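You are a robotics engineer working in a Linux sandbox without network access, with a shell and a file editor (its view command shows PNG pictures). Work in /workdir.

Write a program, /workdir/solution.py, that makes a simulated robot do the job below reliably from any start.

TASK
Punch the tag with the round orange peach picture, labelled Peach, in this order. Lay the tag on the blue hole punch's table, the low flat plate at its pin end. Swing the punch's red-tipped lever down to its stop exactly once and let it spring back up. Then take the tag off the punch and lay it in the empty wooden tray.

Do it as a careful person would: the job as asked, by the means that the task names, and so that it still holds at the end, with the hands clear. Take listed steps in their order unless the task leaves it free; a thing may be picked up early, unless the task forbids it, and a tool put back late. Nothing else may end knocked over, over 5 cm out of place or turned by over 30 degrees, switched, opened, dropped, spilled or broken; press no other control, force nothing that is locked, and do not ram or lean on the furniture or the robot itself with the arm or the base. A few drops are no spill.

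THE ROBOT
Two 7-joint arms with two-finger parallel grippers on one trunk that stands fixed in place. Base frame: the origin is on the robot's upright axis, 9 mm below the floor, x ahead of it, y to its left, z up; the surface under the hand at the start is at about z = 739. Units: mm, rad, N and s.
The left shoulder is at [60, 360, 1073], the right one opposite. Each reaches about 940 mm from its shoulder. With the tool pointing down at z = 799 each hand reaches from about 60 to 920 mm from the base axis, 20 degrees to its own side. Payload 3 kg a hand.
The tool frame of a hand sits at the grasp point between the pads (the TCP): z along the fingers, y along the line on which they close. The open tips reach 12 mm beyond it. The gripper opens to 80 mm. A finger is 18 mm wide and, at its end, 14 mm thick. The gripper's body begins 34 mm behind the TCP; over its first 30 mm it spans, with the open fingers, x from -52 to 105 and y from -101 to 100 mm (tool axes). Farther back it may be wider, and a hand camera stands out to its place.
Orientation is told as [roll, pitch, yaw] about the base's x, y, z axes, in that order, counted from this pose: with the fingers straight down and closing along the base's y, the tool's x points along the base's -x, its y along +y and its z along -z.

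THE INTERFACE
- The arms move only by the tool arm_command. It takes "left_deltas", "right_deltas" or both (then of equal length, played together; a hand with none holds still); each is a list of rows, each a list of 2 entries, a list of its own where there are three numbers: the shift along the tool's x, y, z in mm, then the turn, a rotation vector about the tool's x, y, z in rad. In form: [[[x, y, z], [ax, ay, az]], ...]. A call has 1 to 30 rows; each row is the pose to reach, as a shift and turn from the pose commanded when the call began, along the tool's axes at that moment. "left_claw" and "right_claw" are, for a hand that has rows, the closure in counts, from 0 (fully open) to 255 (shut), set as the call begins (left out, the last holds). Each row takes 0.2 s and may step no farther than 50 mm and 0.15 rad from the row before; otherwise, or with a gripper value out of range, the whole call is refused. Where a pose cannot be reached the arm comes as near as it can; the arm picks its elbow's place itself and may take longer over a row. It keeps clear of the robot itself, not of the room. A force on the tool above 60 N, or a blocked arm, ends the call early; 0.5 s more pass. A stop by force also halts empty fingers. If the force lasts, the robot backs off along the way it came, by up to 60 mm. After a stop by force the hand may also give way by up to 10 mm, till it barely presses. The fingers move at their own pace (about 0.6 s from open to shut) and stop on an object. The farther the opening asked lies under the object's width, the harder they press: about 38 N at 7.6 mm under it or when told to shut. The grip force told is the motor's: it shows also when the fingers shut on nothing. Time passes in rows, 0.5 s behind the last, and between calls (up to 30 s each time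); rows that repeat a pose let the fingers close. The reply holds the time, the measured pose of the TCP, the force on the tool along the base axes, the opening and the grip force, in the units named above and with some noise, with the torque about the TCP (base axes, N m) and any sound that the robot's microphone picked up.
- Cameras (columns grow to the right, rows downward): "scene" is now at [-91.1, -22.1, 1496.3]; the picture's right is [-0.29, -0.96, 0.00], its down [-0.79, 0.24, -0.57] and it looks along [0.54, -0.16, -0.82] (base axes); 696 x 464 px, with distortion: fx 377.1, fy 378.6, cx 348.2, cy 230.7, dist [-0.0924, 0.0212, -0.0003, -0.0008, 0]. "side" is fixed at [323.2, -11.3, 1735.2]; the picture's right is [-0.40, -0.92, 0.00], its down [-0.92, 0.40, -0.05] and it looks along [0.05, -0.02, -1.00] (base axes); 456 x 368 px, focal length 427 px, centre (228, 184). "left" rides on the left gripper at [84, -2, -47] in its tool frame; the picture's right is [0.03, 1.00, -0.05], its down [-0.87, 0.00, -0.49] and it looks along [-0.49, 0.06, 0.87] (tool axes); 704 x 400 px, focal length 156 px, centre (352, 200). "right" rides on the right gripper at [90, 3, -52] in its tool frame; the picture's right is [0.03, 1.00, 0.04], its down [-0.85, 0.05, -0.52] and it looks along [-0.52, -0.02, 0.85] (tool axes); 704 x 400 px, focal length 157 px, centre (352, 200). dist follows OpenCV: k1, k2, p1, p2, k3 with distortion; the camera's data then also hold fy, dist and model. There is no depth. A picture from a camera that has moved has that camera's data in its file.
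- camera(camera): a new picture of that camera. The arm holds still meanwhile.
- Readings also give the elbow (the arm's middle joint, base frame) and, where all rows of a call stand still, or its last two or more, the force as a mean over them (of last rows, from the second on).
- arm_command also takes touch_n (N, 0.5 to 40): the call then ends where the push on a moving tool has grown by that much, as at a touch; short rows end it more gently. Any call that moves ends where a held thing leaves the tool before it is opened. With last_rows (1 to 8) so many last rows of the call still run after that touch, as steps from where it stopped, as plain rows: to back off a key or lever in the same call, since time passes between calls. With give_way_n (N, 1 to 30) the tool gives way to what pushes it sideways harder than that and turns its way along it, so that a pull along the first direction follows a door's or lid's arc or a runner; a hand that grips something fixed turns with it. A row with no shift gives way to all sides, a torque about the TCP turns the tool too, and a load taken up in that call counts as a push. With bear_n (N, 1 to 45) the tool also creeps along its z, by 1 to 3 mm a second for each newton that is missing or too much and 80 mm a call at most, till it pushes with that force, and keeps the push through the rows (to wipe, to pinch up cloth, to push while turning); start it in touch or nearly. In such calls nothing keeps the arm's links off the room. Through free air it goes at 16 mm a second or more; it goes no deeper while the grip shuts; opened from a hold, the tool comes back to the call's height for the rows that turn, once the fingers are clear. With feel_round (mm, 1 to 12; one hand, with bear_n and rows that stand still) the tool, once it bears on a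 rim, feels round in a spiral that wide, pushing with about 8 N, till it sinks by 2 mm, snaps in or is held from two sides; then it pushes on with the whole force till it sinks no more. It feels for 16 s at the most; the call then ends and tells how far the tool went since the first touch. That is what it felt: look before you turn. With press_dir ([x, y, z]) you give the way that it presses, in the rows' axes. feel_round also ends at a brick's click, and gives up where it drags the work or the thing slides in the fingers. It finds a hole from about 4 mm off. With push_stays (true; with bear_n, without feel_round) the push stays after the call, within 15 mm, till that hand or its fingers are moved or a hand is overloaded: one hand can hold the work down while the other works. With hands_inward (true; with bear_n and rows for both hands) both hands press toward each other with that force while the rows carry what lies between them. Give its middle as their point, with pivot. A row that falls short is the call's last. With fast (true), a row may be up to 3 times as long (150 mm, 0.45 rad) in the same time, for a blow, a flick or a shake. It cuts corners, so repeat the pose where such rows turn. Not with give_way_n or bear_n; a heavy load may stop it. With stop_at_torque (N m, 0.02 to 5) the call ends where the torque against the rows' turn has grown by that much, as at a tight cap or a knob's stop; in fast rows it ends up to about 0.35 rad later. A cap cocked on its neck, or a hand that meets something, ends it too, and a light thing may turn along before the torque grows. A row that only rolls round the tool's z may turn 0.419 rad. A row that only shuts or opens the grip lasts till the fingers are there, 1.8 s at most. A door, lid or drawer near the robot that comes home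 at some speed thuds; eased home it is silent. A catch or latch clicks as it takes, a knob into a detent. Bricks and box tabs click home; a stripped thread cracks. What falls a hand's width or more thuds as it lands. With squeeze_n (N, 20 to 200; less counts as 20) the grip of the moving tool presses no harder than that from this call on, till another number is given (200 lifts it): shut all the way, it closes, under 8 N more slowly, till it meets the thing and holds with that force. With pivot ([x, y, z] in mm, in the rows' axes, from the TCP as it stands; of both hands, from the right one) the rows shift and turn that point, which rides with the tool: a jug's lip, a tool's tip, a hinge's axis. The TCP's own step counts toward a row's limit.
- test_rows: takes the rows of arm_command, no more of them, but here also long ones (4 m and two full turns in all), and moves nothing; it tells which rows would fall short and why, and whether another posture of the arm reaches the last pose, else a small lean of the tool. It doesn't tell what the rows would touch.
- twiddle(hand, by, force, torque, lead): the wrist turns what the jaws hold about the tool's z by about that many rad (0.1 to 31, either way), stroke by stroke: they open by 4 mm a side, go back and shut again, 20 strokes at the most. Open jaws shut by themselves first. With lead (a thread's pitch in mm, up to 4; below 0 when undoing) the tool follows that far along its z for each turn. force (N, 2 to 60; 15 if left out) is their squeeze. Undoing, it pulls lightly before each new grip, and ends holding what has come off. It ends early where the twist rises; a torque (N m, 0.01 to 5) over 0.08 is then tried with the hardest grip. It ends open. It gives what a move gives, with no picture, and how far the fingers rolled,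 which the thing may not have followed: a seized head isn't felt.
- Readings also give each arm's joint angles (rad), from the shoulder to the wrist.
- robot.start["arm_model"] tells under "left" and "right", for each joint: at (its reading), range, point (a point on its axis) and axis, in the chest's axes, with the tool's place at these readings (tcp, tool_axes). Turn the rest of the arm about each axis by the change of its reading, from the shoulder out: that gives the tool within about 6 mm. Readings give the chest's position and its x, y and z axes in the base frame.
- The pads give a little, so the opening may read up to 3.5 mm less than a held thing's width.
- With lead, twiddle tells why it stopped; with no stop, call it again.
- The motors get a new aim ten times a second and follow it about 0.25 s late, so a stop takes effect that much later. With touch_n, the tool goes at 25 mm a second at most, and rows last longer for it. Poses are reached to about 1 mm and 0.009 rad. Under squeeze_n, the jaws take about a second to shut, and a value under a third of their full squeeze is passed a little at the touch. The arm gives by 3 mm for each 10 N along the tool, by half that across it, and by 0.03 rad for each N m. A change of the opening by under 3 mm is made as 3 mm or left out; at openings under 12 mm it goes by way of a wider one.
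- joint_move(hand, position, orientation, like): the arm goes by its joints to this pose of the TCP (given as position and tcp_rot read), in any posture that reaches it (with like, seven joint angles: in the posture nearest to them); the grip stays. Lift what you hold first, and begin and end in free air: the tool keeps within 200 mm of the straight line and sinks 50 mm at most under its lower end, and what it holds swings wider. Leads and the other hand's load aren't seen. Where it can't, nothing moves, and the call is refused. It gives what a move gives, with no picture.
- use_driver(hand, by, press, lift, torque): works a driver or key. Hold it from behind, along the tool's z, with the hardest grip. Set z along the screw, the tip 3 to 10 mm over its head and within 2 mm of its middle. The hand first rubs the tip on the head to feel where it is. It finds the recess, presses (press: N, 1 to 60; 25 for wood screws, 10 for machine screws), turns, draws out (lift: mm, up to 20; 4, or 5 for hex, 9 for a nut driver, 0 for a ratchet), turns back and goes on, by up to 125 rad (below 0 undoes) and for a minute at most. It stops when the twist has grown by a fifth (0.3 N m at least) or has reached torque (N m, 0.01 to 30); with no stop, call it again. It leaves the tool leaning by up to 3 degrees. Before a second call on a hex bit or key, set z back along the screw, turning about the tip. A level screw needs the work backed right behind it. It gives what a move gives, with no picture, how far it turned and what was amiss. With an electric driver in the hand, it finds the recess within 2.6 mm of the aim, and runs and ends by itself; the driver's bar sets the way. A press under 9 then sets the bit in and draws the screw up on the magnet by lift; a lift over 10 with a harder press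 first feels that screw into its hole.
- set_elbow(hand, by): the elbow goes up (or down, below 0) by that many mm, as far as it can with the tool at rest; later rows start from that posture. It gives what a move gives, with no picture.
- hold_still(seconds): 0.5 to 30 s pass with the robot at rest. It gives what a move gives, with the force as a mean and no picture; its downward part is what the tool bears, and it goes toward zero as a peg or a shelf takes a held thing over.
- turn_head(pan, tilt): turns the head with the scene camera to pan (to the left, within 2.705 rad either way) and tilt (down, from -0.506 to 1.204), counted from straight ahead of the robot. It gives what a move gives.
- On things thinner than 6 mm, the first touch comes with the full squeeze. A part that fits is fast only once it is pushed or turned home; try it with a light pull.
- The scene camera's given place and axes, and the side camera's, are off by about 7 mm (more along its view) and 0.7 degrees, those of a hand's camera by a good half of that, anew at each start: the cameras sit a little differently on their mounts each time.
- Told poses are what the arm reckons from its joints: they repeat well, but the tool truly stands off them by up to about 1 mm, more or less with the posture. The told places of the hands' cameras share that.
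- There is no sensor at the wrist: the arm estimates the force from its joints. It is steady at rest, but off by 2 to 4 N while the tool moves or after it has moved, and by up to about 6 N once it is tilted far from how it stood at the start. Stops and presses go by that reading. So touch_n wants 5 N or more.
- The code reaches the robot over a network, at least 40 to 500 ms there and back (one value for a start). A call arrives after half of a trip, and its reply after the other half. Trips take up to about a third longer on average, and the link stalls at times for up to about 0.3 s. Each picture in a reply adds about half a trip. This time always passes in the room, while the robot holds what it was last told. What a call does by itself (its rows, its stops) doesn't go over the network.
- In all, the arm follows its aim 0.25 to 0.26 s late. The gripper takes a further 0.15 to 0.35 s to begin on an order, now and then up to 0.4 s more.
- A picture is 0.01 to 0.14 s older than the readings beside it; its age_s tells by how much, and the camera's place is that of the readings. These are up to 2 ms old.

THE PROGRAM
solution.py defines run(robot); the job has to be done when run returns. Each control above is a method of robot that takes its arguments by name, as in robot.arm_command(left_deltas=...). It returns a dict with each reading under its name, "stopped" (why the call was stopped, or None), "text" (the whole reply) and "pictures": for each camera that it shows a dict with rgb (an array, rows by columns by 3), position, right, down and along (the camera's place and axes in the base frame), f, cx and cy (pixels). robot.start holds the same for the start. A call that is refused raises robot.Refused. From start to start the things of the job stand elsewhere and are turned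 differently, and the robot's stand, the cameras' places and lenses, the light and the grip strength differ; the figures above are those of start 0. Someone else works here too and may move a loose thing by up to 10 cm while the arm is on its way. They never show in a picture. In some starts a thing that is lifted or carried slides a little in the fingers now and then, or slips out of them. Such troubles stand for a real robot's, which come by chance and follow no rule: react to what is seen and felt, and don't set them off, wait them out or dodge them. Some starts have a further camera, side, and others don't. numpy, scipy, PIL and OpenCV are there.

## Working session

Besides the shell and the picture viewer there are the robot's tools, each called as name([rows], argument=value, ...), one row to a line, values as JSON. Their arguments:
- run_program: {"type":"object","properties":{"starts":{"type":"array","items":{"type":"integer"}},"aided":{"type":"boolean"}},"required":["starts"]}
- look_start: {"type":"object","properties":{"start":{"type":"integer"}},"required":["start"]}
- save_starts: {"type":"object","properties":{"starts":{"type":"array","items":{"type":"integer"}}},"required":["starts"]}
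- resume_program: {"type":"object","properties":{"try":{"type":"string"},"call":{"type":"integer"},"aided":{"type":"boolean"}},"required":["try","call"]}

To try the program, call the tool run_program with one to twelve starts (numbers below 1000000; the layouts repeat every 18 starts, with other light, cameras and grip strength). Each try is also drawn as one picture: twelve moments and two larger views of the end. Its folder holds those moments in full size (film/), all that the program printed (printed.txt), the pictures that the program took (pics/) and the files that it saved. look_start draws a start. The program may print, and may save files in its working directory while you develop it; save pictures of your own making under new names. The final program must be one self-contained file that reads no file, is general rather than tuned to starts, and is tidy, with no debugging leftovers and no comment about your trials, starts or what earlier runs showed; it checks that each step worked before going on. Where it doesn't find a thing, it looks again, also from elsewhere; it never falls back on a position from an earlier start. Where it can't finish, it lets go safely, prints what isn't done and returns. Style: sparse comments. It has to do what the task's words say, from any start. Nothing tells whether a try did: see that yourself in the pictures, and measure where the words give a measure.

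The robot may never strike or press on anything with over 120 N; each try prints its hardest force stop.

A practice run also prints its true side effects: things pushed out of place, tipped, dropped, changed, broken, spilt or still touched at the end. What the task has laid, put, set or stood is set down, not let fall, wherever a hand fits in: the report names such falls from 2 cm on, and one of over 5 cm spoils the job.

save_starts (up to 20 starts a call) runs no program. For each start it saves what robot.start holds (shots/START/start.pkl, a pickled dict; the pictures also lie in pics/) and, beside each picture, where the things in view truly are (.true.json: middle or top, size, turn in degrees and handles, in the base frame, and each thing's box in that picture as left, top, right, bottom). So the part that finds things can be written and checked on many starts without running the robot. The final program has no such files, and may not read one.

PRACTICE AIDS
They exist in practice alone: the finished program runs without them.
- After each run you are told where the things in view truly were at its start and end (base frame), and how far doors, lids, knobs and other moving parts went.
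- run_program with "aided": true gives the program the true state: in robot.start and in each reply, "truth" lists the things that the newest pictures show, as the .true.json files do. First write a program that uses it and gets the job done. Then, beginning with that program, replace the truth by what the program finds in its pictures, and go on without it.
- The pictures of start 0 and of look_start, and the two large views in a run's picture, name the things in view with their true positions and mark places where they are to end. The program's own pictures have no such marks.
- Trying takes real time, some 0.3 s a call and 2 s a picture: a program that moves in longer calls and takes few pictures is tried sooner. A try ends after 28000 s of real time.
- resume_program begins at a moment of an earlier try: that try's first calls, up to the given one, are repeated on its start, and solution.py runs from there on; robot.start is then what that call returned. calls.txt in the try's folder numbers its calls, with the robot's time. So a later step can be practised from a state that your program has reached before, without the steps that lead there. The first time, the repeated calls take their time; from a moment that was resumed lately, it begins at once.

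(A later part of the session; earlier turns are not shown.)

run_program(starts=[7007,8008,9009,10010,11011,12012,13013,14014,15015,16016,17017])

```text
start 7007: the program ran to its end; ended at 261 s after 153 calls; force stops 0; side effects: none; picture: runs/039_start7007/film.png
truly, at the start (base frame, mm): peach tag middle [542.0, 167.0, 724.0], its own corners [[494.0, 198.0, 724.0], [492.0, 140.0, 724.0], [590.0, 136.0, 724.0], [592.0, 194.0, 724.0]], 100% lying open; tag punch's table top [491.0, 13.0, 716.0], turned -97.0 degrees; tag punch lever middle [575.0, 3.0, 766.0], turned to -0.0 degrees (shut 0.0, open 21.0); wooden tag tray middle [441.0, -322.0, 713.0], turned 103.0 degrees; thread tension dial middle [628.0, -490.0, 927.0], turned to 90.0 degrees (shut 0.0, open 180.0); needle bar middle [666.0, -444.0, 837.0], slid to 0.0 (shut -1.0, open 21.0); cream ribbon reel middle [542.0, 167.0, 714.0], turned -97.0 degrees; presser foot middle [679.0, -445.0, 812.0], slid to 5.8 (shut 0.0, open 8.0); bobbin cover middle [611.0, -437.0, 777.0], slid to 0.0 (shut 0.0, open 34.0); presser foot lever middle [771.0, -445.0, 864.0], turned to 70.0 degrees (shut 0.0, open 70.0); brown thread bobbin middle [629.0, -440.0, 769.0], turned -97.0 degrees; accessory drawer middle [665.0, -381.0, 742.0], slid to 0.0 (shut 0.0, open 52.0); plum tag middle [652.0, -139.0, 705.0], its own corners [[608.0, -103.0, 705.0], [599.0, -160.0, 705.0], [695.0, -176.0, 705.0], [705.0, -119.0, 705.0]], 100% lying open; feed dog middle [665.0, -444.0, 776.0], slid to -0.0 (shut -1.0, open 3.0); muslin strip middle [680.0, 121.0, 705.0], its own corners [[629.0, 158.0, 705.0], [621.0, 112.0, 705.0], [730.0, 86.0, 705.0], [739.0, 131.0, 705.0]], 100% lying open; journal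 page middle [713.0, 260.0, 704.0], its own corners [[647.0, 313.0, 704.0], [640.0, 215.0, 704.0], [779.0, 207.0, 704.0], [785.0, 305.0, 704.0]], 100% lying open
truly, at the end (base frame, mm): peach tag middle [441.0, -326.0, 708.0], its own corners [[460.0, -272.0, 708.0], [403.0, -283.0, 708.0], [422.0, -379.0, 708.0], [479.0, -368.0, 708.0]], 100% lying open; tag punch's table top [491.0, 13.0, 716.0], turned -97.0 degrees; tag punch lever middle [576.0, 3.0, 766.0], turned to -0.0 degrees (shut 0.0, open 21.0); wooden tag tray middle [441.0, -322.0, 713.0], turned 103.0 degrees; tag punch middle [554.0, 5.0, 730.0], turned -97.0 degrees; lemon tag middle [657.0, -62.0, 705.0], its own corners [[608.0, -32.0, 705.0], [607.0, -90.0, 705.0], [706.0, -91.0, 705.0], [706.0, -33.0, 705.0]], 100% lying open; plum tag middle [652.0, -139.0, 705.0], its own corners [[608.0, -103.0, 705.0], [599.0, -160.0, 705.0], [695.0, -176.0, 705.0], [705.0, -119.0, 705.0]], 100% lying open; apple tag middle [669.0, 15.0, 705.0], its own corners [[625.0, 51.0, 705.0], [617.0, -7.0, 705.0], [714.0, -21.0, 705.0], [722.0, 36.0, 705.0]], 100% lying open; cream ribbon reel middle [545.0, 168.0, 714.0], turned -100.0 degrees; muslin strip middle [680.0, 121.0, 705.0], its own corners [[629.0, 158.0, 705.0], [621.0, 112.0, 705.0], [730.0, 86.0, 705.0], [739.0, 131.0, 705.0]], 100% lying open; brown backing card middle [776.0, -133.0, 705.0], its own corners [[728.0, -92.0, 705.0], [717.0, -156.0, 705.0], [823.0, -174.0, 705.0], [834.0, -109.0, 705.0]], 100% lying open; bobbin cover middle [611.0, -437.0, 777.0], slid to 0.0 (shut 0.0, open 34.0); accessory drawer middle [665.0, -381.0, 742.0], slid to 0.0 (shut 0.0, open 52.0); beige backing card middle [785.0, -49.0, 705.0], its own corners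 [[734.0, -12.0, 705.0], [729.0, -78.0, 705.0], [836.0, -86.0, 705.0], [841.0, -21.0, 705.0]], 100% lying open
truly, parts that move: tag punch lever turns from 0 (shut) to 21 (open) degrees: -0 at the start, -0 to 21 on the way, -0 at the end; thread tension dial turns from 0 (shut) to 180 (open) degrees: 90 at the start, 90 to 90 on the way, 90 at the end; needle bar slides from -1 (shut) to 21 (open) mm: 0 at the start, 0 to 0 on the way, 0 at the end; presser foot slides from 0 (shut) to 8 (open) mm: 5.8 at the start, 5.8 to 5.8 on the way, 5.8 at the end; bobbin cover slides from 0 (shut) to 34 (open) mm: 0 at the start, 0 to 0 on the way, 0 at the end; presser foot lever turns from 0 (shut) to 70 (open) degrees: 70 at the start, 70 to 70 on the way, 70 at the end; accessory drawer slides from 0 (shut) to 52 (open) mm: 0 at the start, 0 to 0 on the way, 0 at the end; feed dog slides from -1 (shut) to 3 (open) mm: -0 at the start, -0 to -0 on the way, -0 at the end

start 8008: the program ran to its end; ended at 230 s after 157 calls; force stops 0; side effects: none; picture: runs/039_start8008/film.png
truly, at the start (base frame, mm): peach tag middle [522.0, 297.0, 724.0], its own corners [[468.0, 317.0, 724.0], [478.0, 259.0, 724.0], [576.0, 276.0, 724.0], [566.0, 334.0, 724.0]], 100% lying open; tag punch's table top [504.0, 133.0, 716.0], turned -84.0 degrees; tag punch lever middle [590.0, 142.0, 767.0], turned to -0.0 degrees (shut 0.0, open 21.0); wooden tag tray middle [455.0, -179.0, 713.0], turned 3.0 degrees; thread tension dial middle [747.0, -336.0, 930.0], turned to 90.0 degrees (shut 0.0, open 180.0); bobbin cover middle [719.0, -287.0, 779.0], slid to 0.0 (shut 0.0, open 34.0); cream ribbon reel middle [522.0, 297.0, 714.0], turned -84.0 degrees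; presser foot middle [788.0, -280.0, 814.0], slid to 5.9 (shut 0.0, open 9.0); brown thread bobbin middle [737.0, -285.0, 770.0], turned -84.0 degrees; stitch width dial middle [748.0, -417.0, 900.0], turned to 96.0 degrees (shut 0.0, open 120.0); journal page middle [671.0, 425.0, 705.0], its own corners [[594.0, 464.0, 705.0], [609.0, 366.0, 705.0], [748.0, 387.0, 705.0], [733.0, 485.0, 705.0]], 100% lying open; accessory drawer middle [761.0, -220.0, 743.0], slid to 0.0 (shut 0.0, open 53.0); stitch length dial middle [741.0, -458.0, 901.0], turned to 60.0 degrees (shut 0.0, open 90.0); presser foot lever middle [879.0, -260.0, 866.0], turned to 70.0 degrees (shut 0.0, open 70.0); muslin strip middle [668.0, 281.0, 705.0], its own corners [[611.0, 306.0, 705.0], [612.0, 259.0, 705.0], [726.0, 256.0, 705.0], [725.0, 303.0, 705.0]], 100% lying open; plum tag middle [696.0, 17.0, 705.0], its own corners [[645.0, 44.0, 705.0], [648.0, -15.0, 705.0], [747.0, -10.0, 705.0], [744.0, 49.0, 705.0]], 100% lying open
truly, at the end (base frame, mm): peach tag middle [459.0, -181.0, 709.0], its own corners [[418.0, -141.0, 709.0], [404.0, -199.0, 709.0], [501.0, -221.0, 709.0], [514.0, -164.0, 709.0]], 100% lying open; tag punch's table top [506.0, 133.0, 716.0], turned -84.0 degrees; tag punch lever middle [592.0, 142.0, 767.0], turned to -0.0 degrees (shut 0.0, open 21.0); wooden tag tray middle [455.0, -179.0, 713.0], turned 3.0 degrees; tag punch middle [570.0, 140.0, 730.0], turned -84.0 degrees; plum tag middle [696.0, 17.0, 705.0], its own corners [[645.0, 44.0, 705.0], [648.0, -15.0, 705.0], [747.0, -10.0, 705.0], [744.0, 49.0, 705.0]], 100% lying open; bobbin cover middle [719.0, -287.0, 779.0], slid to 0.0 (shut 0.0, open 34.0); lemon tag middle [686.0, 96.0, 705.0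], its own corners [[631.0, 113.0, 705.0], [645.0, 56.0, 705.0], [742.0, 80.0, 705.0], [728.0, 136.0, 705.0]], 100% lying open; thread tension dial middle [747.0, -336.0, 930.0], turned to 90.0 degrees (shut 0.0, open 180.0); brown thread bobbin middle [737.0, -285.0, 770.0], turned -84.0 degrees; needle bar middle [775.0, -282.0, 839.0], slid to 0.0 (shut -1.0, open 21.0); accessory drawer middle [761.0, -220.0, 743.0], slid to 0.0 (shut 0.0, open 53.0); apple tag middle [680.0, 173.0, 705.0], its own corners [[629.0, 198.0, 705.0], [633.0, 140.0, 705.0], [732.0, 147.0, 705.0], [728.0, 206.0, 705.0]], 100% lying open; presser foot middle [788.0, -280.0, 814.0], slid to 5.9 (shut 0.0, open 9.0)
truly, parts that move: tag punch lever turns from 0 (shut) to 21 (open) degrees: -0 at the start, -0 to 21 on the way, -0 at the end; thread tension dial turns from 0 (shut) to 180 (open) degrees: 90 at the start, 90 to 90 on the way, 90 at the end; bobbin cover slides from 0 (shut) to 34 (open) mm: 0 at the start, 0 to 0 on the way, 0 at the end; presser foot slides from 0 (shut) to 9 (open) mm: 5.9 at the start, 5.9 to 5.9 on the way, 5.9 at the end; stitch width dial turns from 0 (shut) to 120 (open) degrees: 96 at the start, 96 to 96 on the way, 96 at the end; accessory drawer slides from 0 (shut) to 53 (open) mm: 0 at the start, 0 to 0 on the way, 0 at the end; stitch length dial turns from 0 (shut) to 90 (open) degrees: 60 at the start, 60 to 60 on the way, 60 at the end; presser foot lever turns from 0 (shut) to 70 (open) degrees: 70 at the start, 70 to 70 on the way, 70 at the end

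start 9009: the program ran to its end; ended at 231 s after 153 calls; force stops 0; side effects: none; picture: runs/039_start9009/film.png
truly, at the start (base frame, mm): peach tag middle [537.0, 265.0, 837.0], its own corners [[481.0, 300.0, 837.0], [480.0, 233.0, 837.0], [593.0, 231.0, 837.0], [594.0, 298.0, 837.0]], 100% lying open; tag punch's table top [482.0, 86.0, 829.0], turned -95.0 degrees; tag punch lever middle [580.0, 77.0, 887.0], turned to -0.0 degrees (shut 0.0, open 21.0); wooden tag tray middle [421.0, -280.0, 825.0], turned 143.0 degrees; thread take-up link middle [661.0, -427.0, 1101.0], slid to 0.0 (shut -2.0, open 39.0); cream ribbon reel middle [537.0, 265.0, 826.0], turned -95.0 degrees; thread tension dial middle [656.0, -489.0, 1072.0], turned to 90.0 degrees (shut 0.0, open 180.0); plum tag middle [673.0, -84.0, 816.0], its own corners [[621.0, -43.0, 816.0], [612.0, -109.0, 816.0], [724.0, -125.0, 816.0], [734.0, -59.0, 816.0]], 100% lying open; presser foot middle [714.0, -436.0, 940.0], slid to 6.7 (shut 0.0, open 10.0); presser foot lever middle [820.0, -432.0, 999.0], turned to 70.0 degrees (shut 0.0, open 70.0); accessory drawer middle [696.0, -362.0, 859.0], slid to 0.0 (shut 0.0, open 60.0); bobbin cover middle [635.0, -429.0, 900.0], slid to 0.0 (shut 0.0, open 39.0); feed dog middle [698.0, -435.0, 899.0], slid to -0.0 (shut -1.0, open 3.0); brown thread bobbin middle [656.0, -431.0, 890.0], turned -95.0 degrees; lemon tag middle [676.0, 5.0, 816.0], its own corners [[619.0, 38.0, 816.0], [620.0, -29.0, 816.0], [733.0, -27.0, 816.0], [732.0, 40.0, 816.0]], 100% lying open; rotary hook middle [656.0, -431.0, 878.0], turned to -0.0 degrees (shut 0.0, open 360.0)
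truly, at the end (base frame, mm): peach tag middle [428.0, -282.0, 820.0], its own corners [[403.0, -221.0, 820.0], [363.0, -275.0, 820.0], [453.0, -343.0, 820.0], [493.0, -289.0, 820.0]], 100% lying open; tag punch's table top [483.0, 86.0, 829.0], turned -95.0 degrees; tag punch lever middle [581.0, 77.0, 887.0], turned to -0.0 degrees (shut 0.0, open 21.0); wooden tag tray middle [421.0, -280.0, 825.0], turned 143.0 degrees; tag punch middle [556.0, 80.0, 845.0], turned -95.0 degrees; plum tag middle [673.0, -84.0, 816.0], its own corners [[621.0, -43.0, 816.0], [612.0, -109.0, 816.0], [724.0, -125.0, 816.0], [734.0, -59.0, 816.0]], 100% lying open; lemon tag middle [682.0, 5.0, 816.0], its own corners [[620.0, 28.0, 816.0], [632.0, -38.0, 816.0], [743.0, -17.0, 816.0], [731.0, 48.0, 816.0]], 100% lying open; apple tag middle [687.0, 93.0, 816.0], its own corners [[634.0, 132.0, 816.0], [627.0, 66.0, 816.0], [739.0, 54.0, 816.0], [746.0, 121.0, 816.0]], 100% lying open; cream ribbon reel middle [541.0, 265.0, 826.0], turned -95.0 degrees; bobbin cover middle [635.0, -429.0, 900.0], slid to 0.0 (shut 0.0, open 39.0); accessory drawer middle [696.0, -362.0, 859.0], slid to 0.0 (shut 0.0, open 60.0)
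truly, parts that move: tag punch lever turns from 0 (shut) to 21 (open) degrees: -0 at the start, -0 to 21 on the way, -0 at the end; thread take-up link slides from -2 (shut) to 39 (open) mm: 0 at the start, 0 to 0 on the way, 0 at the end; thread tension dial turns from 0 (shut) to 180 (open) degrees: 90 at the start, 90 to 90 on the way, 90 at the end; presser foot slides from 0 (shut) to 10 (open) mm: 6.7 at the start, 6.7 to 6.7 on the way, 6.7 at the end; presser foot lever turns from 0 (shut) to 70 (open) degrees: 70 at the start, 70 to 70 on the way, 70 at the end; accessory drawer slides from 0 (shut) to 60 (open) mm: 0 at the start, 0 to 0 on the way, 0 at the end; bobbin cover slides from 0 (shut) to 39 (open) mm: 0 at the start, 0 to 0 on the way, 0 at the end; feed dog slides from -1 (shut) to 3 (open) mm: -0 at the start, -0 to -0 on the way, -0 at the end

start 10010: the program ran to its end; ended at 210 s after 153 calls; force stops 0; side effects: none; picture: runs/039_start10010/film.png
truly, at the start (base frame, mm): peach tag middle [541.0, 291.0, 816.0], its own corners [[485.0, 323.0, 816.0], [486.0, 256.0, 816.0], [598.0, 259.0, 816.0], [597.0, 325.0, 816.0]], 100% lying open; tag punch's table top [494.0, 111.0, 808.0], turned -93.0 degrees; tag punch lever middle [592.0, 106.0, 866.0], turned to -0.0 degrees (shut 0.0, open 21.0); wooden tag tray middle [485.0, -31.0, 805.0], turned 158.0 degrees; thread take-up link middle [691.0, -392.0, 1079.0], slid to 0.0 (shut -2.0, open 39.0); presser foot middle [743.0, -399.0, 919.0], slid to 6.6 (shut 0.0, open 10.0); thread tension dial middle [688.0, -454.0, 1050.0], turned to 90.0 degrees (shut 0.0, open 180.0); accessory drawer middle [722.0, -327.0, 838.0], slid to 0.0 (shut 0.0, open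 60.0); bobbin cover middle [665.0, -395.0, 879.0], slid to 0.0 (shut 0.0, open 39.0); cream ribbon reel middle [541.0, 291.0, 805.0], turned -93.0 degrees; brown thread bobbin middle [685.0, -396.0, 869.0], turned -93.0 degrees; feed dog middle [728.0, -398.0, 878.0], slid to -0.0 (shut -1.0, open 3.0); presser foot lever middle [849.0, -391.0, 977.0], turned to 70.0 degrees (shut 0.0, open 70.0); rotary hook middle [685.0, -396.0, 857.0], turned to -0.0 degrees (shut 0.0, open 360.0); plum tag middle [690.0, -51.0, 795.0], its own corners [[637.0, -12.0, 795.0], [630.0, -78.0, 795.0], [742.0, -90.0, 795.0], [749.0, -24.0, 795.0]], 100% lying open; journal page middle [729.0, 410.0, 795.0], its own corners [[650.0, 466.0, 795.0], [650.0, 353.0, 795.0], [809.0, 354.0, 795.0], [809.0, 466.0, 795.0]], 100% lying open
truly, at the end (base frame, mm): peach tag middle [487.0, -30.0, 800.0], its own corners [[448.0, 23.0, 800.0], [422.0, -39.0, 800.0], [526.0, -82.0, 800.0], [552.0, -21.0, 800.0]], 100% lying open; tag punch's table top [496.0, 111.0, 808.0], turned -93.0 degrees; tag punch lever middle [594.0, 106.0, 866.0], turned to -0.0 degrees (shut 0.0, open 21.0); wooden tag tray middle [485.0, -31.0, 805.0], turned 158.0 degrees; tag punch middle [569.0, 107.0, 824.0], turned -93.0 degrees; plum tag middle [690.0, -51.0, 795.0], its own corners [[637.0, -12.0, 795.0], [630.0, -78.0, 795.0], [742.0, -90.0, 795.0], [749.0, -24.0, 795.0]], 100% lying open; lemon tag middle [691.0, 38.0, 795.0], its own corners [[633.0, 68.0, 795.0], [637.0, 2.0, 795.0], [749.0, 8.0, 795.0], [746.0, 75.0, 795.0]], 100% lying open; apple tag middle [699.0, 127.0, 795.0], its own corners [[645.0, 164.0, 796.0], [640.0, 98.0, 795.0], [752.0, 90.0, 795.0], [757.0, 156.0, 795.0]], 100% lying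 open; bobbin cover middle [665.0, -395.0, 879.0], slid to 0.0 (shut 0.0, open 39.0); accessory drawer middle [722.0, -327.0, 838.0], slid to 0.0 (shut 0.0, open 60.0); brown thread bobbin middle [685.0, -396.0, 869.0], turned -93.0 degrees
truly, parts that move: tag punch lever turns from 0 (shut) to 21 (open) degrees: -0 at the start, -0 to 21 on the way, -0 at the end; thread take-up link slides from -2 (shut) to 39 (open) mm: 0 at the start, 0 to 0 on the way, 0 at the end; presser foot slides from 0 (shut) to 10 (open) mm: 6.6 at the start, 6.6 to 6.6 on the way, 6.6 at the end; thread tension dial turns from 0 (shut) to 180 (open) degrees: 90 at the start, 90 to 90 on the way, 90 at the end; accessory drawer slides from 0 (shut) to 60 (open) mm: 0 at the start, 0 to 0 on the way, 0 at the end; bobbin cover slides from 0 (shut) to 39 (open) mm: 0 at the start, 0 to 0 on the way, 0 at the end; feed dog slides from -1 (shut) to 3 (open) mm: -0 at the start, -0 to -0 on the way, -0 at the end; presser foot lever turns from 0 (shut) to 70 (open) degrees: 70 at the start, 70 to 70 on the way, 70 at the end

start 11011: the program ran to its end; ended at 268 s after 154 calls; force stops 0; side effects: none; picture: runs/039_start11011/film.png
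truly, at the start (base frame, mm): peach tag middle [453.0, 382.0, 818.0], its own corners [[392.0, 405.0, 818.0], [403.0, 340.0, 818.0], [514.0, 358.0, 818.0], [503.0, 424.0, 818.0]], 100% lying open; tag punch's table top [433.0, 197.0, 809.0], turned -85.0 degrees; tag punch lever middle [530.0, 206.0, 867.0], turned to -0.0 degrees (shut 0.0, open 21.0); wooden tag tray middle [459.0, -248.0, 806.0], turned 61.0 degrees; thread take-up link middle [700.0, -273.0, 1080.0], slid to 0.0 (shut -2.0, open 39.0); thread tension dial middle [706.0, -335.0, 1051.0], turned to 90.0 degrees (shut 0.0, open 180.0); needle bar middle [739.0, -274.0, 948.0], slid to 0.0 (shut -1.0, open 24.0); presser foot middle [753.0, -272.0, 920.0], slid to 6.6 (shut 0.0, open 10.0); cream ribbon reel middle [453.0, 382.0, 807.0], turned -85.0 degrees; presser foot lever middle [856.0, -250.0, 979.0], turned to 70.0 degrees (shut 0.0, open 70.0); bobbin cover middle [675.0, -280.0, 880.0], slid to 0.0 (shut 0.0, open 39.0); feed dog middle [738.0, -274.0, 879.0], slid to -0.0 (shut -1.0, open 3.0); brown thread bobbin middle [695.0, -278.0, 870.0], turned -85.0 degrees; accessory drawer middle [722.0, -204.0, 840.0], slid to 0.0 (shut 0.0, open 60.0); stitch width dial middle [707.0, -426.0, 1018.0], turned to 96.0 degrees (shut 0.0, open 120.0); tag punch middle [506.0, 204.0, 826.0], turned -85.0 degrees
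truly, at the end (base frame, mm): peach tag middle [464.0, -251.0, 801.0], its own corners [[432.0, -194.0, 801.0], [399.0, -252.0, 801.0], [497.0, -308.0, 801.0], [530.0, -250.0, 801.0]], 100% lying open; tag punch's table top [433.0, 197.0, 809.0], turned -85.0 degrees; tag punch lever middle [530.0, 206.0, 867.0], turned to -0.0 degrees (shut 0.0, open 21.0); wooden tag tray middle [459.0, -248.0, 806.0], turned 61.0 degrees; bobbin cover middle [675.0, -280.0, 880.0], slid to 0.0 (shut 0.0, open 39.0); plum tag middle [650.0, 64.0, 797.0], its own corners [[592.0, 95.0, 797.0], [595.0, 29.0, 797.0], [707.0, 34.0, 797.0], [704.0, 100.0, 797.0]], 100% lying open; tag punch middle [506.0, 204.0, 826.0], turned -85.0 degrees; thread tension dial middle [706.0, -335.0, 1051.0], turned to 90.0 degrees (shut 0.0, open 180.0); needle bar middle [739.0, -274.0, 948.0], slid to 0.0 (shut -1.0, open 24.0); accessory drawer middle [722.0, -204.0, 840.0], slid to 0.0 (shut 0.0, open 60.0); lemon tag middle [637.0, 153.0, 797.0], its own corners [[575.0, 174.0, 797.0], [588.0, 109.0, 797.0], [699.0, 131.0, 797.0], [685.0, 196.0, 797.0]], 100% lying open; presser foot middle [753.0, -272.0, 920.0], slid to 6.6 (shut 0.0, open 10.0); feed dog middle [738.0, -274.0, 879.0], slid to -0.0 (shut -1.0, open 3.0)
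truly, parts that move: tag punch lever turns from 0 (shut) to 21 (open) degrees: -0 at the start, -0 to 21 on the way, -0 at the end; thread take-up link slides from -2 (shut) to 39 (open) mm: 0 at the start, 0 to 0 on the way, 0 at the end; thread tension dial turns from 0 (shut) to 180 (open) degrees: 90 at the start, 90 to 90 on the way, 90 at the end; needle bar slides from -1 (shut) to 24 (open) mm: 0 at the start, 0 to 0 on the way, 0 at the end; presser foot slides from 0 (shut) to 10 (open) mm: 6.6 at the start, 6.6 to 6.6 on the way, 6.6 at the end; presser foot lever turns from 0 (shut) to 70 (open) degrees: 70 at the start, 70 to 70 on the way, 70 at the end; bobbin cover slides from 0 (shut) to 39 (open) mm: 0 at the start, 0 to 0 on the way, 0 at the end; feed dog slides from -1 (shut) to 3 (open) mm: -0 at the start, -0 to -0 on the way, -0 at the end

start 12012: the program ran to its end; ended at 226 s after 153 calls; force stops 0; side effects: none; picture: runs/039_start12012/film.png
truly, at the start (base frame, mm): peach tag middle [545.0, 247.0, 713.0], its own corners [[493.0, 271.0, 713.0], [499.0, 214.0, 713.0], [596.0, 223.0, 713.0], [591.0, 281.0, 713.0]], 100% lying open; tag punch's table top [516.0, 88.0, 705.0], turned -89.0 degrees; tag punch lever middle [601.0, 90.0, 755.0], turned to -0.0 degrees (shut 0.0, open 21.0); wooden tag tray middle [449.0, -151.0, 702.0], turned -104.0 degrees; thread tension dial middle [722.0, -390.0, 916.0], turned to 90.0 degrees (shut 0.0, open 180.0); needle bar middle [753.0, -338.0, 826.0], slid to 0.0 (shut -1.0, open 21.0); bobbin cover middle [698.0, -340.0, 767.0], slid to 0.0 (shut 0.0, open 34.0); presser foot middle [766.0, -338.0, 802.0], slid to 5.8 (shut 0.0, open 8.0); cream ribbon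 reel middle [545.0, 247.0, 703.0], turned 92.0 degrees; brown thread bobbin middle [716.0, -340.0, 758.0], turned -88.0 degrees; accessory drawer middle [743.0, -277.0, 731.0], slid to 0.0 (shut 0.0, open 52.0); journal page middle [700.0, 364.0, 694.0], its own corners [[628.0, 407.0, 694.0], [635.0, 309.0, 694.0], [773.0, 320.0, 694.0], [765.0, 418.0, 694.0]], 100% lying open; stitch width dial middle [717.0, -469.0, 887.0], turned to 96.0 degrees (shut 0.0, open 120.0); presser foot lever middle [857.0, -325.0, 853.0], turned to 70.0 degrees (shut 0.0, open 70.0); muslin strip middle [687.0, 222.0, 694.0], its own corners [[633.0, 251.0, 694.0], [630.0, 204.0, 694.0], [742.0, 194.0, 694.0], [745.0, 240.0, 694.0]], 100% lying open; stitch length dial middle [707.0, -509.0, 887.0], turned to 60.0 degrees (shut 0.0, open 90.0)
truly, at the end (base frame, mm): peach tag middle [447.0, -157.0, 698.0], its own corners [[487.0, -116.0, 698.0], [431.0, -102.0, 698.0], [407.0, -197.0, 698.0], [463.0, -211.0, 698.0]], 100% lying open; tag punch's table top [518.0, 89.0, 705.0], turned -89.0 degrees; tag punch lever middle [603.0, 91.0, 756.0], turned to -0.0 degrees (shut 0.0, open 21.0); wooden tag tray middle [449.0, -151.0, 702.0], turned -104.0 degrees; tag punch middle [581.0, 90.0, 719.0], turned -89.0 degrees; plum tag middle [696.0, -40.0, 694.0], its own corners [[648.0, -9.0, 694.0], [647.0, -67.0, 694.0], [744.0, -70.0, 694.0], [746.0, -12.0, 694.0]], 100% lying open; lemon tag middle [693.0, 34.0, 694.0], its own corners [[639.0, 50.0, 694.0], [653.0, -6.0, 694.0], [748.0, 18.0, 694.0], [734.0, 74.0, 694.0]], 100% lying open; apple tag middle [694.0, 115.0, 694.0], its own corners [[645.0, 144.0, 694.0], [645.0, 86.0, 694.0], [742.0, 86.0, 694.0], [743.0, 143.0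, 694.0]], 100% lying open; bobbin cover middle [698.0, -340.0, 767.0], slid to 0.0 (shut 0.0, open 34.0); cream ribbon reel middle [544.0, 247.0, 703.0], turned 91.0 degrees; thread tension dial middle [722.0, -390.0, 916.0], turned to 90.0 degrees (shut 0.0, open 180.0); accessory drawer middle [743.0, -277.0, 731.0], slid to 0.0 (shut 0.0, open 52.0); needle bar middle [753.0, -338.0, 826.0], slid to 0.0 (shut -1.0, open 21.0)
truly, parts that move: tag punch lever turns from 0 (shut) to 21 (open) degrees: -0 at the start, -0 to 21 on the way, -0 at the end; thread tension dial turns from 0 (shut) to 180 (open) degrees: 90 at the start, 90 to 90 on the way, 90 at the end; needle bar slides from -1 (shut) to 21 (open) mm: 0 at the start, 0 to 0 on the way, 0 at the end; bobbin cover slides from 0 (shut) to 34 (open) mm: 0 at the start, 0 to 0 on the way, 0 at the end; presser foot slides from 0 (shut) to 8 (open) mm: 5.8 at the start, 5.8 to 5.8 on the way, 5.8 at the end; accessory drawer slides from 0 (shut) to 52 (open) mm: 0 at the start, 0 to 0 on the way, 0 at the end; stitch width dial turns from 0 (shut) to 120 (open) degrees: 96 at the start, 96 to 96 on the way, 96 at the end; presser foot lever turns from 0 (shut) to 70 (open) degrees: 70 at the start, 70 to 70 on the way, 70 at the end

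start 13013: the program ran to its end; ended at 216 s after 154 calls; force stops 0; side effects: none; picture: runs/039_start13013/film.png
truly, at the start (base frame, mm): peach tag middle [466.0, 358.0, 816.0], its own corners [[406.0, 383.0, 816.0], [416.0, 317.0, 816.0], [527.0, 334.0, 816.0], [517.0, 400.0, 816.0]], 100% lying open; tag punch's table top [443.0, 174.0, 808.0], turned -86.0 degrees; tag punch lever middle [540.0, 182.0, 866.0], turned to -0.0 degrees (shut 0.0, open 21.0); wooden tag tray middle [454.0, -274.0, 804.0], turned -17.0 degrees; thread tension dial middle [707.0, -361.0, 1050.0], turned to 90.0 degrees (shut 0.0, open 180.0); needle bar middle [740.0, -300.0, 947.0], slid to 0.0 (shut -1.0, open 24.0); bobbin cover middle [677.0, -306.0, 879.0], slid to 0.0 (shut 0.0, open 39.0); presser foot middle [755.0, -299.0, 919.0], slid to 6.6 (shut 0.0, open 10.0); cream ribbon reel middle [466.0, 358.0, 806.0], turned -85.0 degrees; brown thread bobbin middle [697.0, -304.0, 869.0], turned -85.0 degrees; accessory drawer middle [725.0, -230.0, 838.0], slid to 0.0 (shut 0.0, open 60.0); feed dog middle [739.0, -301.0, 878.0], slid to -0.0 (shut -1.0, open 3.0); plum tag middle [657.0, 39.0, 795.0], its own corners [[600.0, 70.0, 795.0], [602.0, 4.0, 795.0], [714.0, 7.0, 795.0], [712.0, 73.0, 795.0]], 100% lying open; tag punch middle [516.0, 180.0, 824.0], turned -86.0 degrees; muslin strip middle [631.0, 338.0, 795.0], its own corners [[567.0, 367.0, 795.0], [567.0, 314.0, 795.0], [696.0, 309.0, 795.0], [696.0, 362.0, 795.0]], 100% lying open; presser foot lever middle [858.0, -278.0, 977.0], turned to 70.0 degrees (shut 0.0, open 70.0)
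truly, at the end (base frame, mm): peach tag middle [456.0, -275.0, 799.0], its own corners [[413.0, -226.0, 799.0], [392.0, -290.0, 799.0], [499.0, -324.0, 799.0], [520.0, -261.0, 799.0]], 100% lying open; tag punch's table top [443.0, 174.0, 808.0], turned -86.0 degrees; tag punch lever middle [541.0, 182.0, 866.0], turned to -0.0 degrees (shut 0.0, open 21.0); wooden tag tray middle [454.0, -274.0, 804.0], turned -17.0 degrees; plum tag middle [657.0, 39.0, 795.0], its own corners [[600.0, 70.0, 795.0], [602.0, 4.0, 795.0], [714.0, 7.0, 795.0], [712.0, 73.0, 795.0]], 100% lying open; tag punch middle [517.0, 180.0, 824.0], turned -86.0 degrees; bobbin cover middle [677.0, -306.0, 879.0], slid to 0.0 (shut 0.0, open 39.0); lemon tag middle [646.0, 126.0, 795.0], its own corners [[584.0, 148.0, 795.0], [597.0, 82.0, 795.0], [708.0, 104.0, 795.0], [695.0, 169.0, 795.0]], 100% lying open; brown thread bobbin middle [697.0, -304.0, 869.0], turned -85.0 degrees; accessory drawer middle [725.0, -230.0, 838.0], slid to 0.0 (shut 0.0, open 60.0); needle bar middle [740.0, -300.0, 947.0], slid to 0.0 (shut -1.0, open 24.0); thread tension dial middle [707.0, -361.0, 1050.0], turned to 90.0 degrees (shut 0.0, open 180.0); presser foot middle [755.0, -299.0, 919.0], slid to 6.6 (shut 0.0, open 10.0); apple tag middle [642.0, 214.0, 795.0], its own corners [[584.0, 245.0, 795.0], [587.0, 178.0, 795.0], [700.0, 184.0, 795.0], [696.0, 250.0, 795.0]], 100% lying open
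truly, parts that move: tag punch lever turns from 0 (shut) to 21 (open) degrees: -0 at the start, -0 to 21 on the way, -0 at the end; thread tension dial turns from 0 (shut) to 180 (open) degrees: 90 at the start, 90 to 90 on the way, 90 at the end; needle bar slides from -1 (shut) to 24 (open) mm: 0 at the start, 0 to 0 on the way, 0 at the end; bobbin cover slides from 0 (shut) to 39 (open) mm: 0 at the start, 0 to 0 on the way, 0 at the end; presser foot slides from 0 (shut) to 10 (open) mm: 6.6 at the start, 6.6 to 6.6 on the way, 6.6 at the end; accessory drawer slides from 0 (shut) to 60 (open) mm: 0 at the start, 0 to 0 on the way, 0 at the end; feed dog slides from -1 (shut) to 3 (open) mm: -0 at the start, -0 to -0 on the way, -0 at the end; presser foot lever turns from 0 (shut) to 70 (open) degrees: 70 at the start, 70 to 70 on the way, 70 at the end

start 14014: the program ran to its end; ended at 217 s after 153 calls; force stops 0; side effects: none; picture: runs/039_start14014/film.png
truly, at the start (base frame, mm): 
truly, at the end (base frame, mm): peach tag middle [517.0, -133.0, 717.0], its own corners [[561.0, -94.0, 720.0], [504.0, -76.0, 720.0], [474.0, -172.0, 717.0], [530.0, -190.0, 717.0]], 100% lying open; tag punch's table top [465.0, 182.0, 724.0], turned -84.0 degrees; tag punch lever middle [553.0, 191.0, 776.0], turned to -0.0 degrees (shut 0.0, open 21.0); wooden tag tray middle [516.0, -131.0, 722.0], turned 57.0 degrees; bobbin cover middle [688.0, -243.0, 788.0], slid to 0.0 (shut 0.0, open 35.0); thread tension dial middle [717.0, -292.0, 942.0], turned to 90.0 degrees (shut 0.0, open 180.0); tag punch middle [531.0, 189.0, 739.0], turned -84.0 degrees; plum tag middle [661.0, 65.0, 713.0], its own corners [[609.0, 92.0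, 713.0], [612.0, 33.0, 713.0], [713.0, 39.0, 713.0], [710.0, 98.0, 713.0]], 100% lying open; brown thread bobbin middle [706.0, -241.0, 779.0], turned -84.0 degrees; needle bar middle [745.0, -237.0, 849.0], slid to 0.0 (shut -1.0, open 21.0); accessory drawer middle [730.0, -175.0, 751.0], slid to 0.0 (shut 0.0, open 54.0); presser foot middle [758.0, -236.0, 824.0], slid to 6.0 (shut 0.0, open 9.0); lemon tag middle [649.0, 144.0, 713.0], its own corners [[594.0, 162.0, 713.0], [606.0, 104.0, 713.0], [705.0, 126.0, 713.0], [692.0, 184.0, 713.0]], 100% lying open; stitch width dial middle [719.0, -375.0, 912.0], turned to 96.0 degrees (shut 0.0, open 120.0); stitch length dial middle [712.0, -416.0, 912.0], turned to 60.0 degrees (shut 0.0, open 90.0)
truly, parts that move: tag punch lever turns from 0 (shut) to 21 (open) degrees: -0 at the start, -0 to 21 on the way, -0 at the end; bobbin cover slides from 0 (shut) to 35 (open) mm: 0 at the start, 0 to 0 on the way, 0 at the end; needle bar slides from -1 (shut) to 21 (open) mm: 0 at the start, 0 to 0 on the way, 0 at the end; presser foot slides from 0 (shut) to 9 (open) mm: 6 at the start, 6 to 6 on the way, 6 at the end; stitch width dial turns from 0 (shut) to 120 (open) degrees: 96 at the start, 96 to 96 on the way, 96 at the end; accessory drawer slides from 0 (shut) to 54 (open) mm: 0 at the start, 0 to 0 on the way, 0 at the end; punch pin slides from 0 (shut) to 5 (open) mm: -0 at the start, -0 to -0 on the way, -0 at the end; stitch length dial turns from 0 (shut) to 90 (open) degrees: 60 at the start, 60 to 60 on the way, 60 at the end

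start 15015: the program ran to its end; ended at 225 s after 155 calls; force stops 0; side effects: none; picture: runs/039_start15015/film.png
truly, at the start (base frame, mm): peach tag middle [430.0, 371.0, 805.0], its own corners [[370.0, 394.0, 805.0], [380.0, 330.0, 805.0], [489.0, 347.0, 805.0], [479.0, 412.0, 805.0]], 100% lying open; tag punch's table top [408.0, 190.0, 795.0], turned -85.0 degrees; tag punch lever middle [504.0, 198.0, 852.0], turned to -0.0 degrees (shut 0.0, open 21.0); wooden tag tray middle [398.0, -62.0, 793.0], turned 47.0 degrees; cream ribbon reel middle [430.0, 371.0, 794.0], turned -85.0 degrees; muslin strip middle [591.0, 352.0, 783.0], its own corners [[528.0, 381.0, 783.0], [529.0, 329.0, 783.0], [655.0, 324.0, 783.0], [654.0, 377.0, 783.0]], 100% lying open; tag punch middle [480.0, 196.0, 811.0], turned -85.0 degrees; plum tag middle [620.0, 59.0, 783.0], its own corners [[564.0, 90.0, 783.0], [566.0, 25.0, 783.0], [676.0, 29.0, 783.0], [674.0, 94.0, 783.0]], 100% lying open; journal page middle [596.0, 512.0, 783.0], its own corners [[511.0, 556.0, 783.0], [527.0, 447.0, 783.0], [680.0, 469.0, 783.0], [665.0, 578.0, 783.0]], 100% lying open; bobbin cover middle [643.0, -278.0, 865.0], slid to 0.0 (shut 0.0, open 38.0); lemon tag middle [608.0, 146.0, 783.0], its own corners [[548.0, 167.0, 783.0], [560.0, 103.0, 783.0], [668.0, 124.0, 783.0], [656.0, 188.0, 783.0]], 100% lying open; thread tension dial middle [674.0, -332.0, 1033.0], turned to 90.0 degrees (shut 0.0, open 180.0); needle bar middle [706.0, -272.0, 932.0], slid to 0.0 (shut -1.0, open 23.0); apple tag middle [604.0, 233.0, 783.0], its own corners [[548.0, 262.0, 783.0], [551.0, 197.0, 783.0], [661.0, 203.0, 783.0], [658.0, 268.0, 783.0]], 100% lying open; accessory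 drawer middle [690.0, -204.0, 825.0], slid to 0.0 (shut 0.0, open 59.0); brown thread bobbin middle [663.0, -276.0, 855.0], turned -85.0 degrees
truly, at the end (base frame, mm): peach tag middle [403.0, -63.0, 788.0], its own corners [[385.0, -2.0, 789.0], [341.0, -49.0, 790.0], [420.0, -125.0, 787.0], [465.0, -78.0, 787.0]], 100% lying open; tag punch's table top [408.0, 190.0, 795.0], turned -85.0 degrees; tag punch lever middle [504.0, 198.0, 852.0], turned to -0.0 degrees (shut 0.0, open 21.0); wooden tag tray middle [396.0, -61.0, 793.0], turned 47.0 degrees; bobbin cover middle [643.0, -278.0, 865.0], slid to 0.0 (shut 0.0, open 38.0); plum tag middle [620.0, 59.0, 783.0], its own corners [[564.0, 90.0, 783.0], [566.0, 25.0, 783.0], [676.0, 29.0, 783.0], [674.0, 94.0, 783.0]], 100% lying open; needle bar middle [706.0, -272.0, 932.0], slid to 0.0 (shut -1.0, open 23.0); brown thread bobbin middle [663.0, -276.0, 855.0], turned -85.0 degrees; accessory drawer middle [690.0, -204.0, 825.0], slid to 0.0 (shut 0.0, open 59.0); tag punch middle [480.0, 196.0, 811.0], turned -85.0 degrees; presser foot middle [720.0, -271.0, 904.0], slid to 6.5 (shut 0.0, open 9.0); feed dog middle [705.0, -272.0, 864.0], slid to -0.0 (shut -1.0, open 3.0); lemon tag middle [608.0, 146.0, 783.0], its own corners [[548.0, 167.0, 783.0], [560.0, 103.0, 783.0], [668.0, 124.0, 783.0], [656.0, 188.0, 783.0]], 100% lying open; apple tag middle [604.0, 233.0, 783.0], its own corners [[548.0, 262.0, 783.0], [551.0, 197.0, 783.0], [661.0, 203.0, 783.0], [658.0, 268.0, 783.0]], 100% lying open; presser foot lever middle [821.0, -249.0, 962.0], turned to 70.0 degrees (shut 0.0, open 70.0)
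truly, parts that move: tag punch lever turns from 0 (shut) to 21 (open) degrees: -0 at the start, -0 to 21 on the way, -0 at the end; bobbin cover slides from 0 (shut) to 38 (open) mm: 0 at the start, 0 to 0 on the way, 0 at the end; thread tension dial turns from 0 (shut) to 180 (open) degrees: 90 at the start, 90 to 90 on the way, 90 at the end; needle bar slides from -1 (shut) to 23 (open) mm: 0 at the start, 0 to 0 on the way, 0 at the end; accessory drawer slides from 0 (shut) to 59 (open) mm: 0 at the start, 0 to 0 on the way, 0 at the end; presser foot slides from 0 (shut) to 9 (open) mm: 6.5 at the start, 6.5 to 6.5 on the way, 6.5 at the end; stitch width dial turns from 0 (shut) to 120 (open) degrees: 96 at the start, 96 to 96 on the way, 96 at the end; presser foot lever turns from 0 (shut) to 70 (open) degrees: 70 at the start, 70 to 70 on the way, 70 at the end

start 16016: the program ran to its end; ended at 205 s after 151 calls; force stops 1, the hardest at 64 N; side effects: none; picture: runs/039_start16016/film.png
truly, at the start (base frame, mm): peach tag middle [505.0, 335.0, 742.0], its own corners [[451.0, 356.0, 742.0], [460.0, 298.0, 742.0], [559.0, 314.0, 742.0], [549.0, 372.0, 742.0]], 100% lying open; tag punch's table top [485.0, 171.0, 733.0], turned -85.0 degrees; tag punch lever middle [572.0, 179.0, 785.0], turned to -0.0 degrees (shut 0.0, open 21.0); wooden tag tray middle [479.0, -65.0, 730.0], turned -27.0 degrees; thread tension dial middle [726.0, -303.0, 949.0], turned to 90.0 degrees (shut 0.0, open 180.0); cream ribbon reel middle [505.0, 335.0, 732.0], turned 95.0 degrees; bobbin cover middle [699.0, -254.0, 796.0], slid to 0.0 (shut 0.0, open 34.0); brown thread bobbin middle [717.0, -252.0, 788.0], turned -85.0 degrees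; presser foot middle [768.0, -247.0, 832.0], slid to 5.9 (shut 0.0, open 9.0); accessory drawer middle [741.0, -186.0, 760.0], slid to 0.0 (shut 0.0, open 53.0); feed dog middle [754.0, -249.0, 795.0], slid to -0.0 (shut -1.0, open 3.0); stitch width dial middle [726.0, -384.0, 919.0], turned to 96.0 degrees (shut 0.0, open 120.0); plum tag middle [678.0, 52.0, 722.0], its own corners [[627.0, 80.0, 722.0], [629.0, 21.0, 722.0], [729.0, 25.0, 722.0], [727.0, 84.0, 722.0]], 100% lying open; presser foot lever middle [860.0, -228.0, 884.0], turned to 70.0 degrees (shut 0.0, open 70.0); tag punch middle [550.0, 177.0, 748.0], turned -85.0 degrees; muslin strip middle [652.0, 318.0, 722.0], its own corners [[594.0, 344.0, 722.0], [595.0, 297.0, 722.0], [709.0, 293.0, 722.0], [709.0, 340.0, 722.0]], 100% lying open
truly, at the end (base frame, mm): peach tag middle [495.0, -67.0, 726.0], its own corners [[464.0, -18.0, 728.0], [437.0, -70.0, 728.0], [526.0, -116.0, 726.0], [553.0, -63.0, 726.0]], 100% lying open; tag punch's table top [486.0, 171.0, 733.0], turned -85.0 degrees; tag punch lever middle [572.0, 178.0, 785.0], turned to -0.0 degrees (shut 0.0, open 21.0); wooden tag tray middle [479.0, -65.0, 730.0], turned -27.0 degrees; tag punch middle [551.0, 176.0, 748.0], turned -85.0 degrees; bobbin cover middle [699.0, -254.0, 796.0], slid to 0.0 (shut 0.0, open 34.0); thread tension dial middle [726.0, -303.0, 949.0], turned to 90.0 degrees (shut 0.0, open 180.0); plum tag middle [678.0, 52.0, 722.0], its own corners [[627.0, 80.0, 722.0], [629.0, 21.0, 722.0], [729.0, 25.0, 722.0], [727.0, 84.0, 722.0]], 100% lying open; needle bar middle [755.0, -249.0, 857.0], slid to 0.0 (shut -1.0, open 21.0); accessory drawer middle [741.0, -186.0, 760.0], slid to 0.0 (shut 0.0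, open 53.0); lemon tag middle [668.0, 130.0, 722.0], its own corners [[612.0, 149.0, 722.0], [625.0, 91.0, 722.0], [723.0, 112.0, 722.0], [710.0, 169.0, 722.0]], 100% lying open; presser foot middle [768.0, -247.0, 832.0], slid to 5.9 (shut 0.0, open 9.0); stitch width dial middle [726.0, -384.0, 919.0], turned to 96.0 degrees (shut 0.0, open 120.0)
truly, parts that move: tag punch lever turns from 0 (shut) to 21 (open) degrees: -0 at the start, -0 to 20.3 on the way, -0 at the end; thread tension dial turns from 0 (shut) to 180 (open) degrees: 90 at the start, 90 to 90 on the way, 90 at the end; bobbin cover slides from 0 (shut) to 34 (open) mm: 0 at the start, 0 to 0 on the way, 0 at the end; presser foot slides from 0 (shut) to 9 (open) mm: 5.9 at the start, 5.9 to 5.9 on the way, 5.9 at the end; accessory drawer slides from 0 (shut) to 53 (open) mm: 0 at the start, 0 to 0 on the way, 0 at the end; feed dog slides from -1 (shut) to 3 (open) mm: -0 at the start, -0 to -0 on the way, -0 at the end; stitch width dial turns from 0 (shut) to 120 (open) degrees: 96 at the start, 96 to 96 on the way, 96 at the end; presser foot lever turns from 0 (shut) to 70 (open) degrees: 70 at the start, 70 to 70 on the way, 70 at the end

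start 17017: the program ran to its end; ended at 225 s after 156 calls; force stops 0; side effects: none; picture: runs/039_start17017/film.png
truly, at the start (base frame, mm): peach tag middle [492.0, 350.0, 791.0], its own corners [[434.0, 374.0, 791.0], [443.0, 311.0, 791.0], [550.0, 326.0, 791.0], [541.0, 389.0, 791.0]], 100% lying open; tag punch's table top [468.0, 173.0, 784.0], turned -86.0 degrees; tag punch lever middle [562.0, 180.0, 839.0], turned to -0.0 degrees (shut 0.0, open 21.0); wooden tag tray middle [471.0, -228.0, 781.0], turned 50.0 degrees; thread take-up link middle [714.0, -283.0, 1044.0], slid to 0.0 (shut -2.0, open 37.0); thread tension dial middle [719.0, -342.0, 1016.0], turned to 90.0 degrees (shut 0.0, open 180.0); bobbin cover middle [690.0, -289.0, 852.0], slid to 0.0 (shut 0.0, open 37.0); presser foot middle [765.0, -283.0, 890.0], slid to 6.4 (shut 0.0, open 9.0); brown thread bobbin middle [709.0, -287.0, 842.0], turned -86.0 degrees; accessory drawer middle [737.0, -217.0, 813.0], slid to 0.0 (shut 0.0, open 58.0); feed dog middle [750.0, -285.0, 851.0], slid to -0.0 (shut -1.0, open 3.0); punch pin middle [505.0, 176.0, 807.0], slid to -0.0 (shut 0.0, open 6.0); cream ribbon reel middle [492.0, 350.0, 781.0], turned -86.0 degrees; stitch width dial middle [717.0, -430.0, 984.0], turned to 96.0 degrees (shut 0.0, open 120.0); presser foot lever middle [864.0, -264.0, 946.0], turned to 70.0 degrees (shut 0.0, open 70.0); tag punch middle [538.0, 178.0, 799.0], turned -86.0 degrees
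truly, at the end (base frame, mm): peach tag middle [474.0, -223.0, 776.0], its own corners [[415.0, -242.0, 778.0], [462.0, -284.0, 778.0], [534.0, -204.0, 776.0], [486.0, -161.0, 776.0]], 100% lying open; tag punch's table top [469.0, 173.0, 784.0], turned -86.0 degrees; tag punch lever middle [563.0, 180.0, 839.0], turned to -0.0 degrees (shut 0.0, open 21.0); wooden tag tray middle [471.0, -228.0, 781.0], turned 50.0 degrees; thread take-up link middle [714.0, -283.0, 1044.0], slid to 0.0 (shut -2.0, open 37.0); tag punch middle [539.0, 178.0, 799.0], turned -86.0 degrees; plum tag middle [673.0, 42.0, 772.0], its own corners [[619.0, 73.0, 772.0], [620.0, 9.0, 772.0], [728.0, 11.0, 772.0], [727.0, 75.0, 772.0]], 100% lying open; bobbin cover middle [690.0, -289.0, 852.0], slid to 0.0 (shut 0.0, open 37.0); thread tension dial middle [719.0, -342.0, 1016.0], turned to 90.0 degrees (shut 0.0, open 180.0); brown thread bobbin middle [709.0, -287.0, 842.0], turned -86.0 degrees; needle bar middle [751.0, -284.0, 917.0], slid to 0.0 (shut -1.0, open 23.0); accessory drawer middle [737.0, -217.0, 813.0], slid to 0.0 (shut 0.0, open 58.0); lemon tag middle [664.0, 126.0, 772.0], its own corners [[606.0, 148.0, 772.0], [616.0, 86.0, 772.0], [723.0, 104.0, 772.0], [712.0, 167.0, 772.0]], 100% lying open; presser foot middle [765.0, -283.0, 890.0], slid to 6.4 (shut 0.0, open 9.0)
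truly, parts that move: tag punch lever turns from 0 (shut) to 21 (open) degrees: -0 at the start, -0 to 21 on the way, -0 at the end; thread take-up link slides from -2 (shut) to 37 (open) mm: 0 at the start, 0 to 0 on the way, 0 at the end; thread tension dial turns from 0 (shut) to 180 (open) degrees: 90 at the start, 90 to 90 on the way, 90 at the end; bobbin cover slides from 0 (shut) to 37 (open) mm: 0 at the start, 0 to 0 on the way, 0 at the end; presser foot slides from 0 (shut) to 9 (open) mm: 6.4 at the start, 6.4 to 6.4 on the way, 6.4 at the end; accessory drawer slides from 0 (shut) to 58 (open) mm: 0 at the start, 0 to 0 on the way, 0 at the end; feed dog slides from -1 (shut) to 3 (open) mm: -0 at the start, -0 to -0 on the way, -0 at the end; punch pin slides from 0 (shut) to 6 (open) mm: -0 at the start, -0 to -0 on the way, -0 at the end
```

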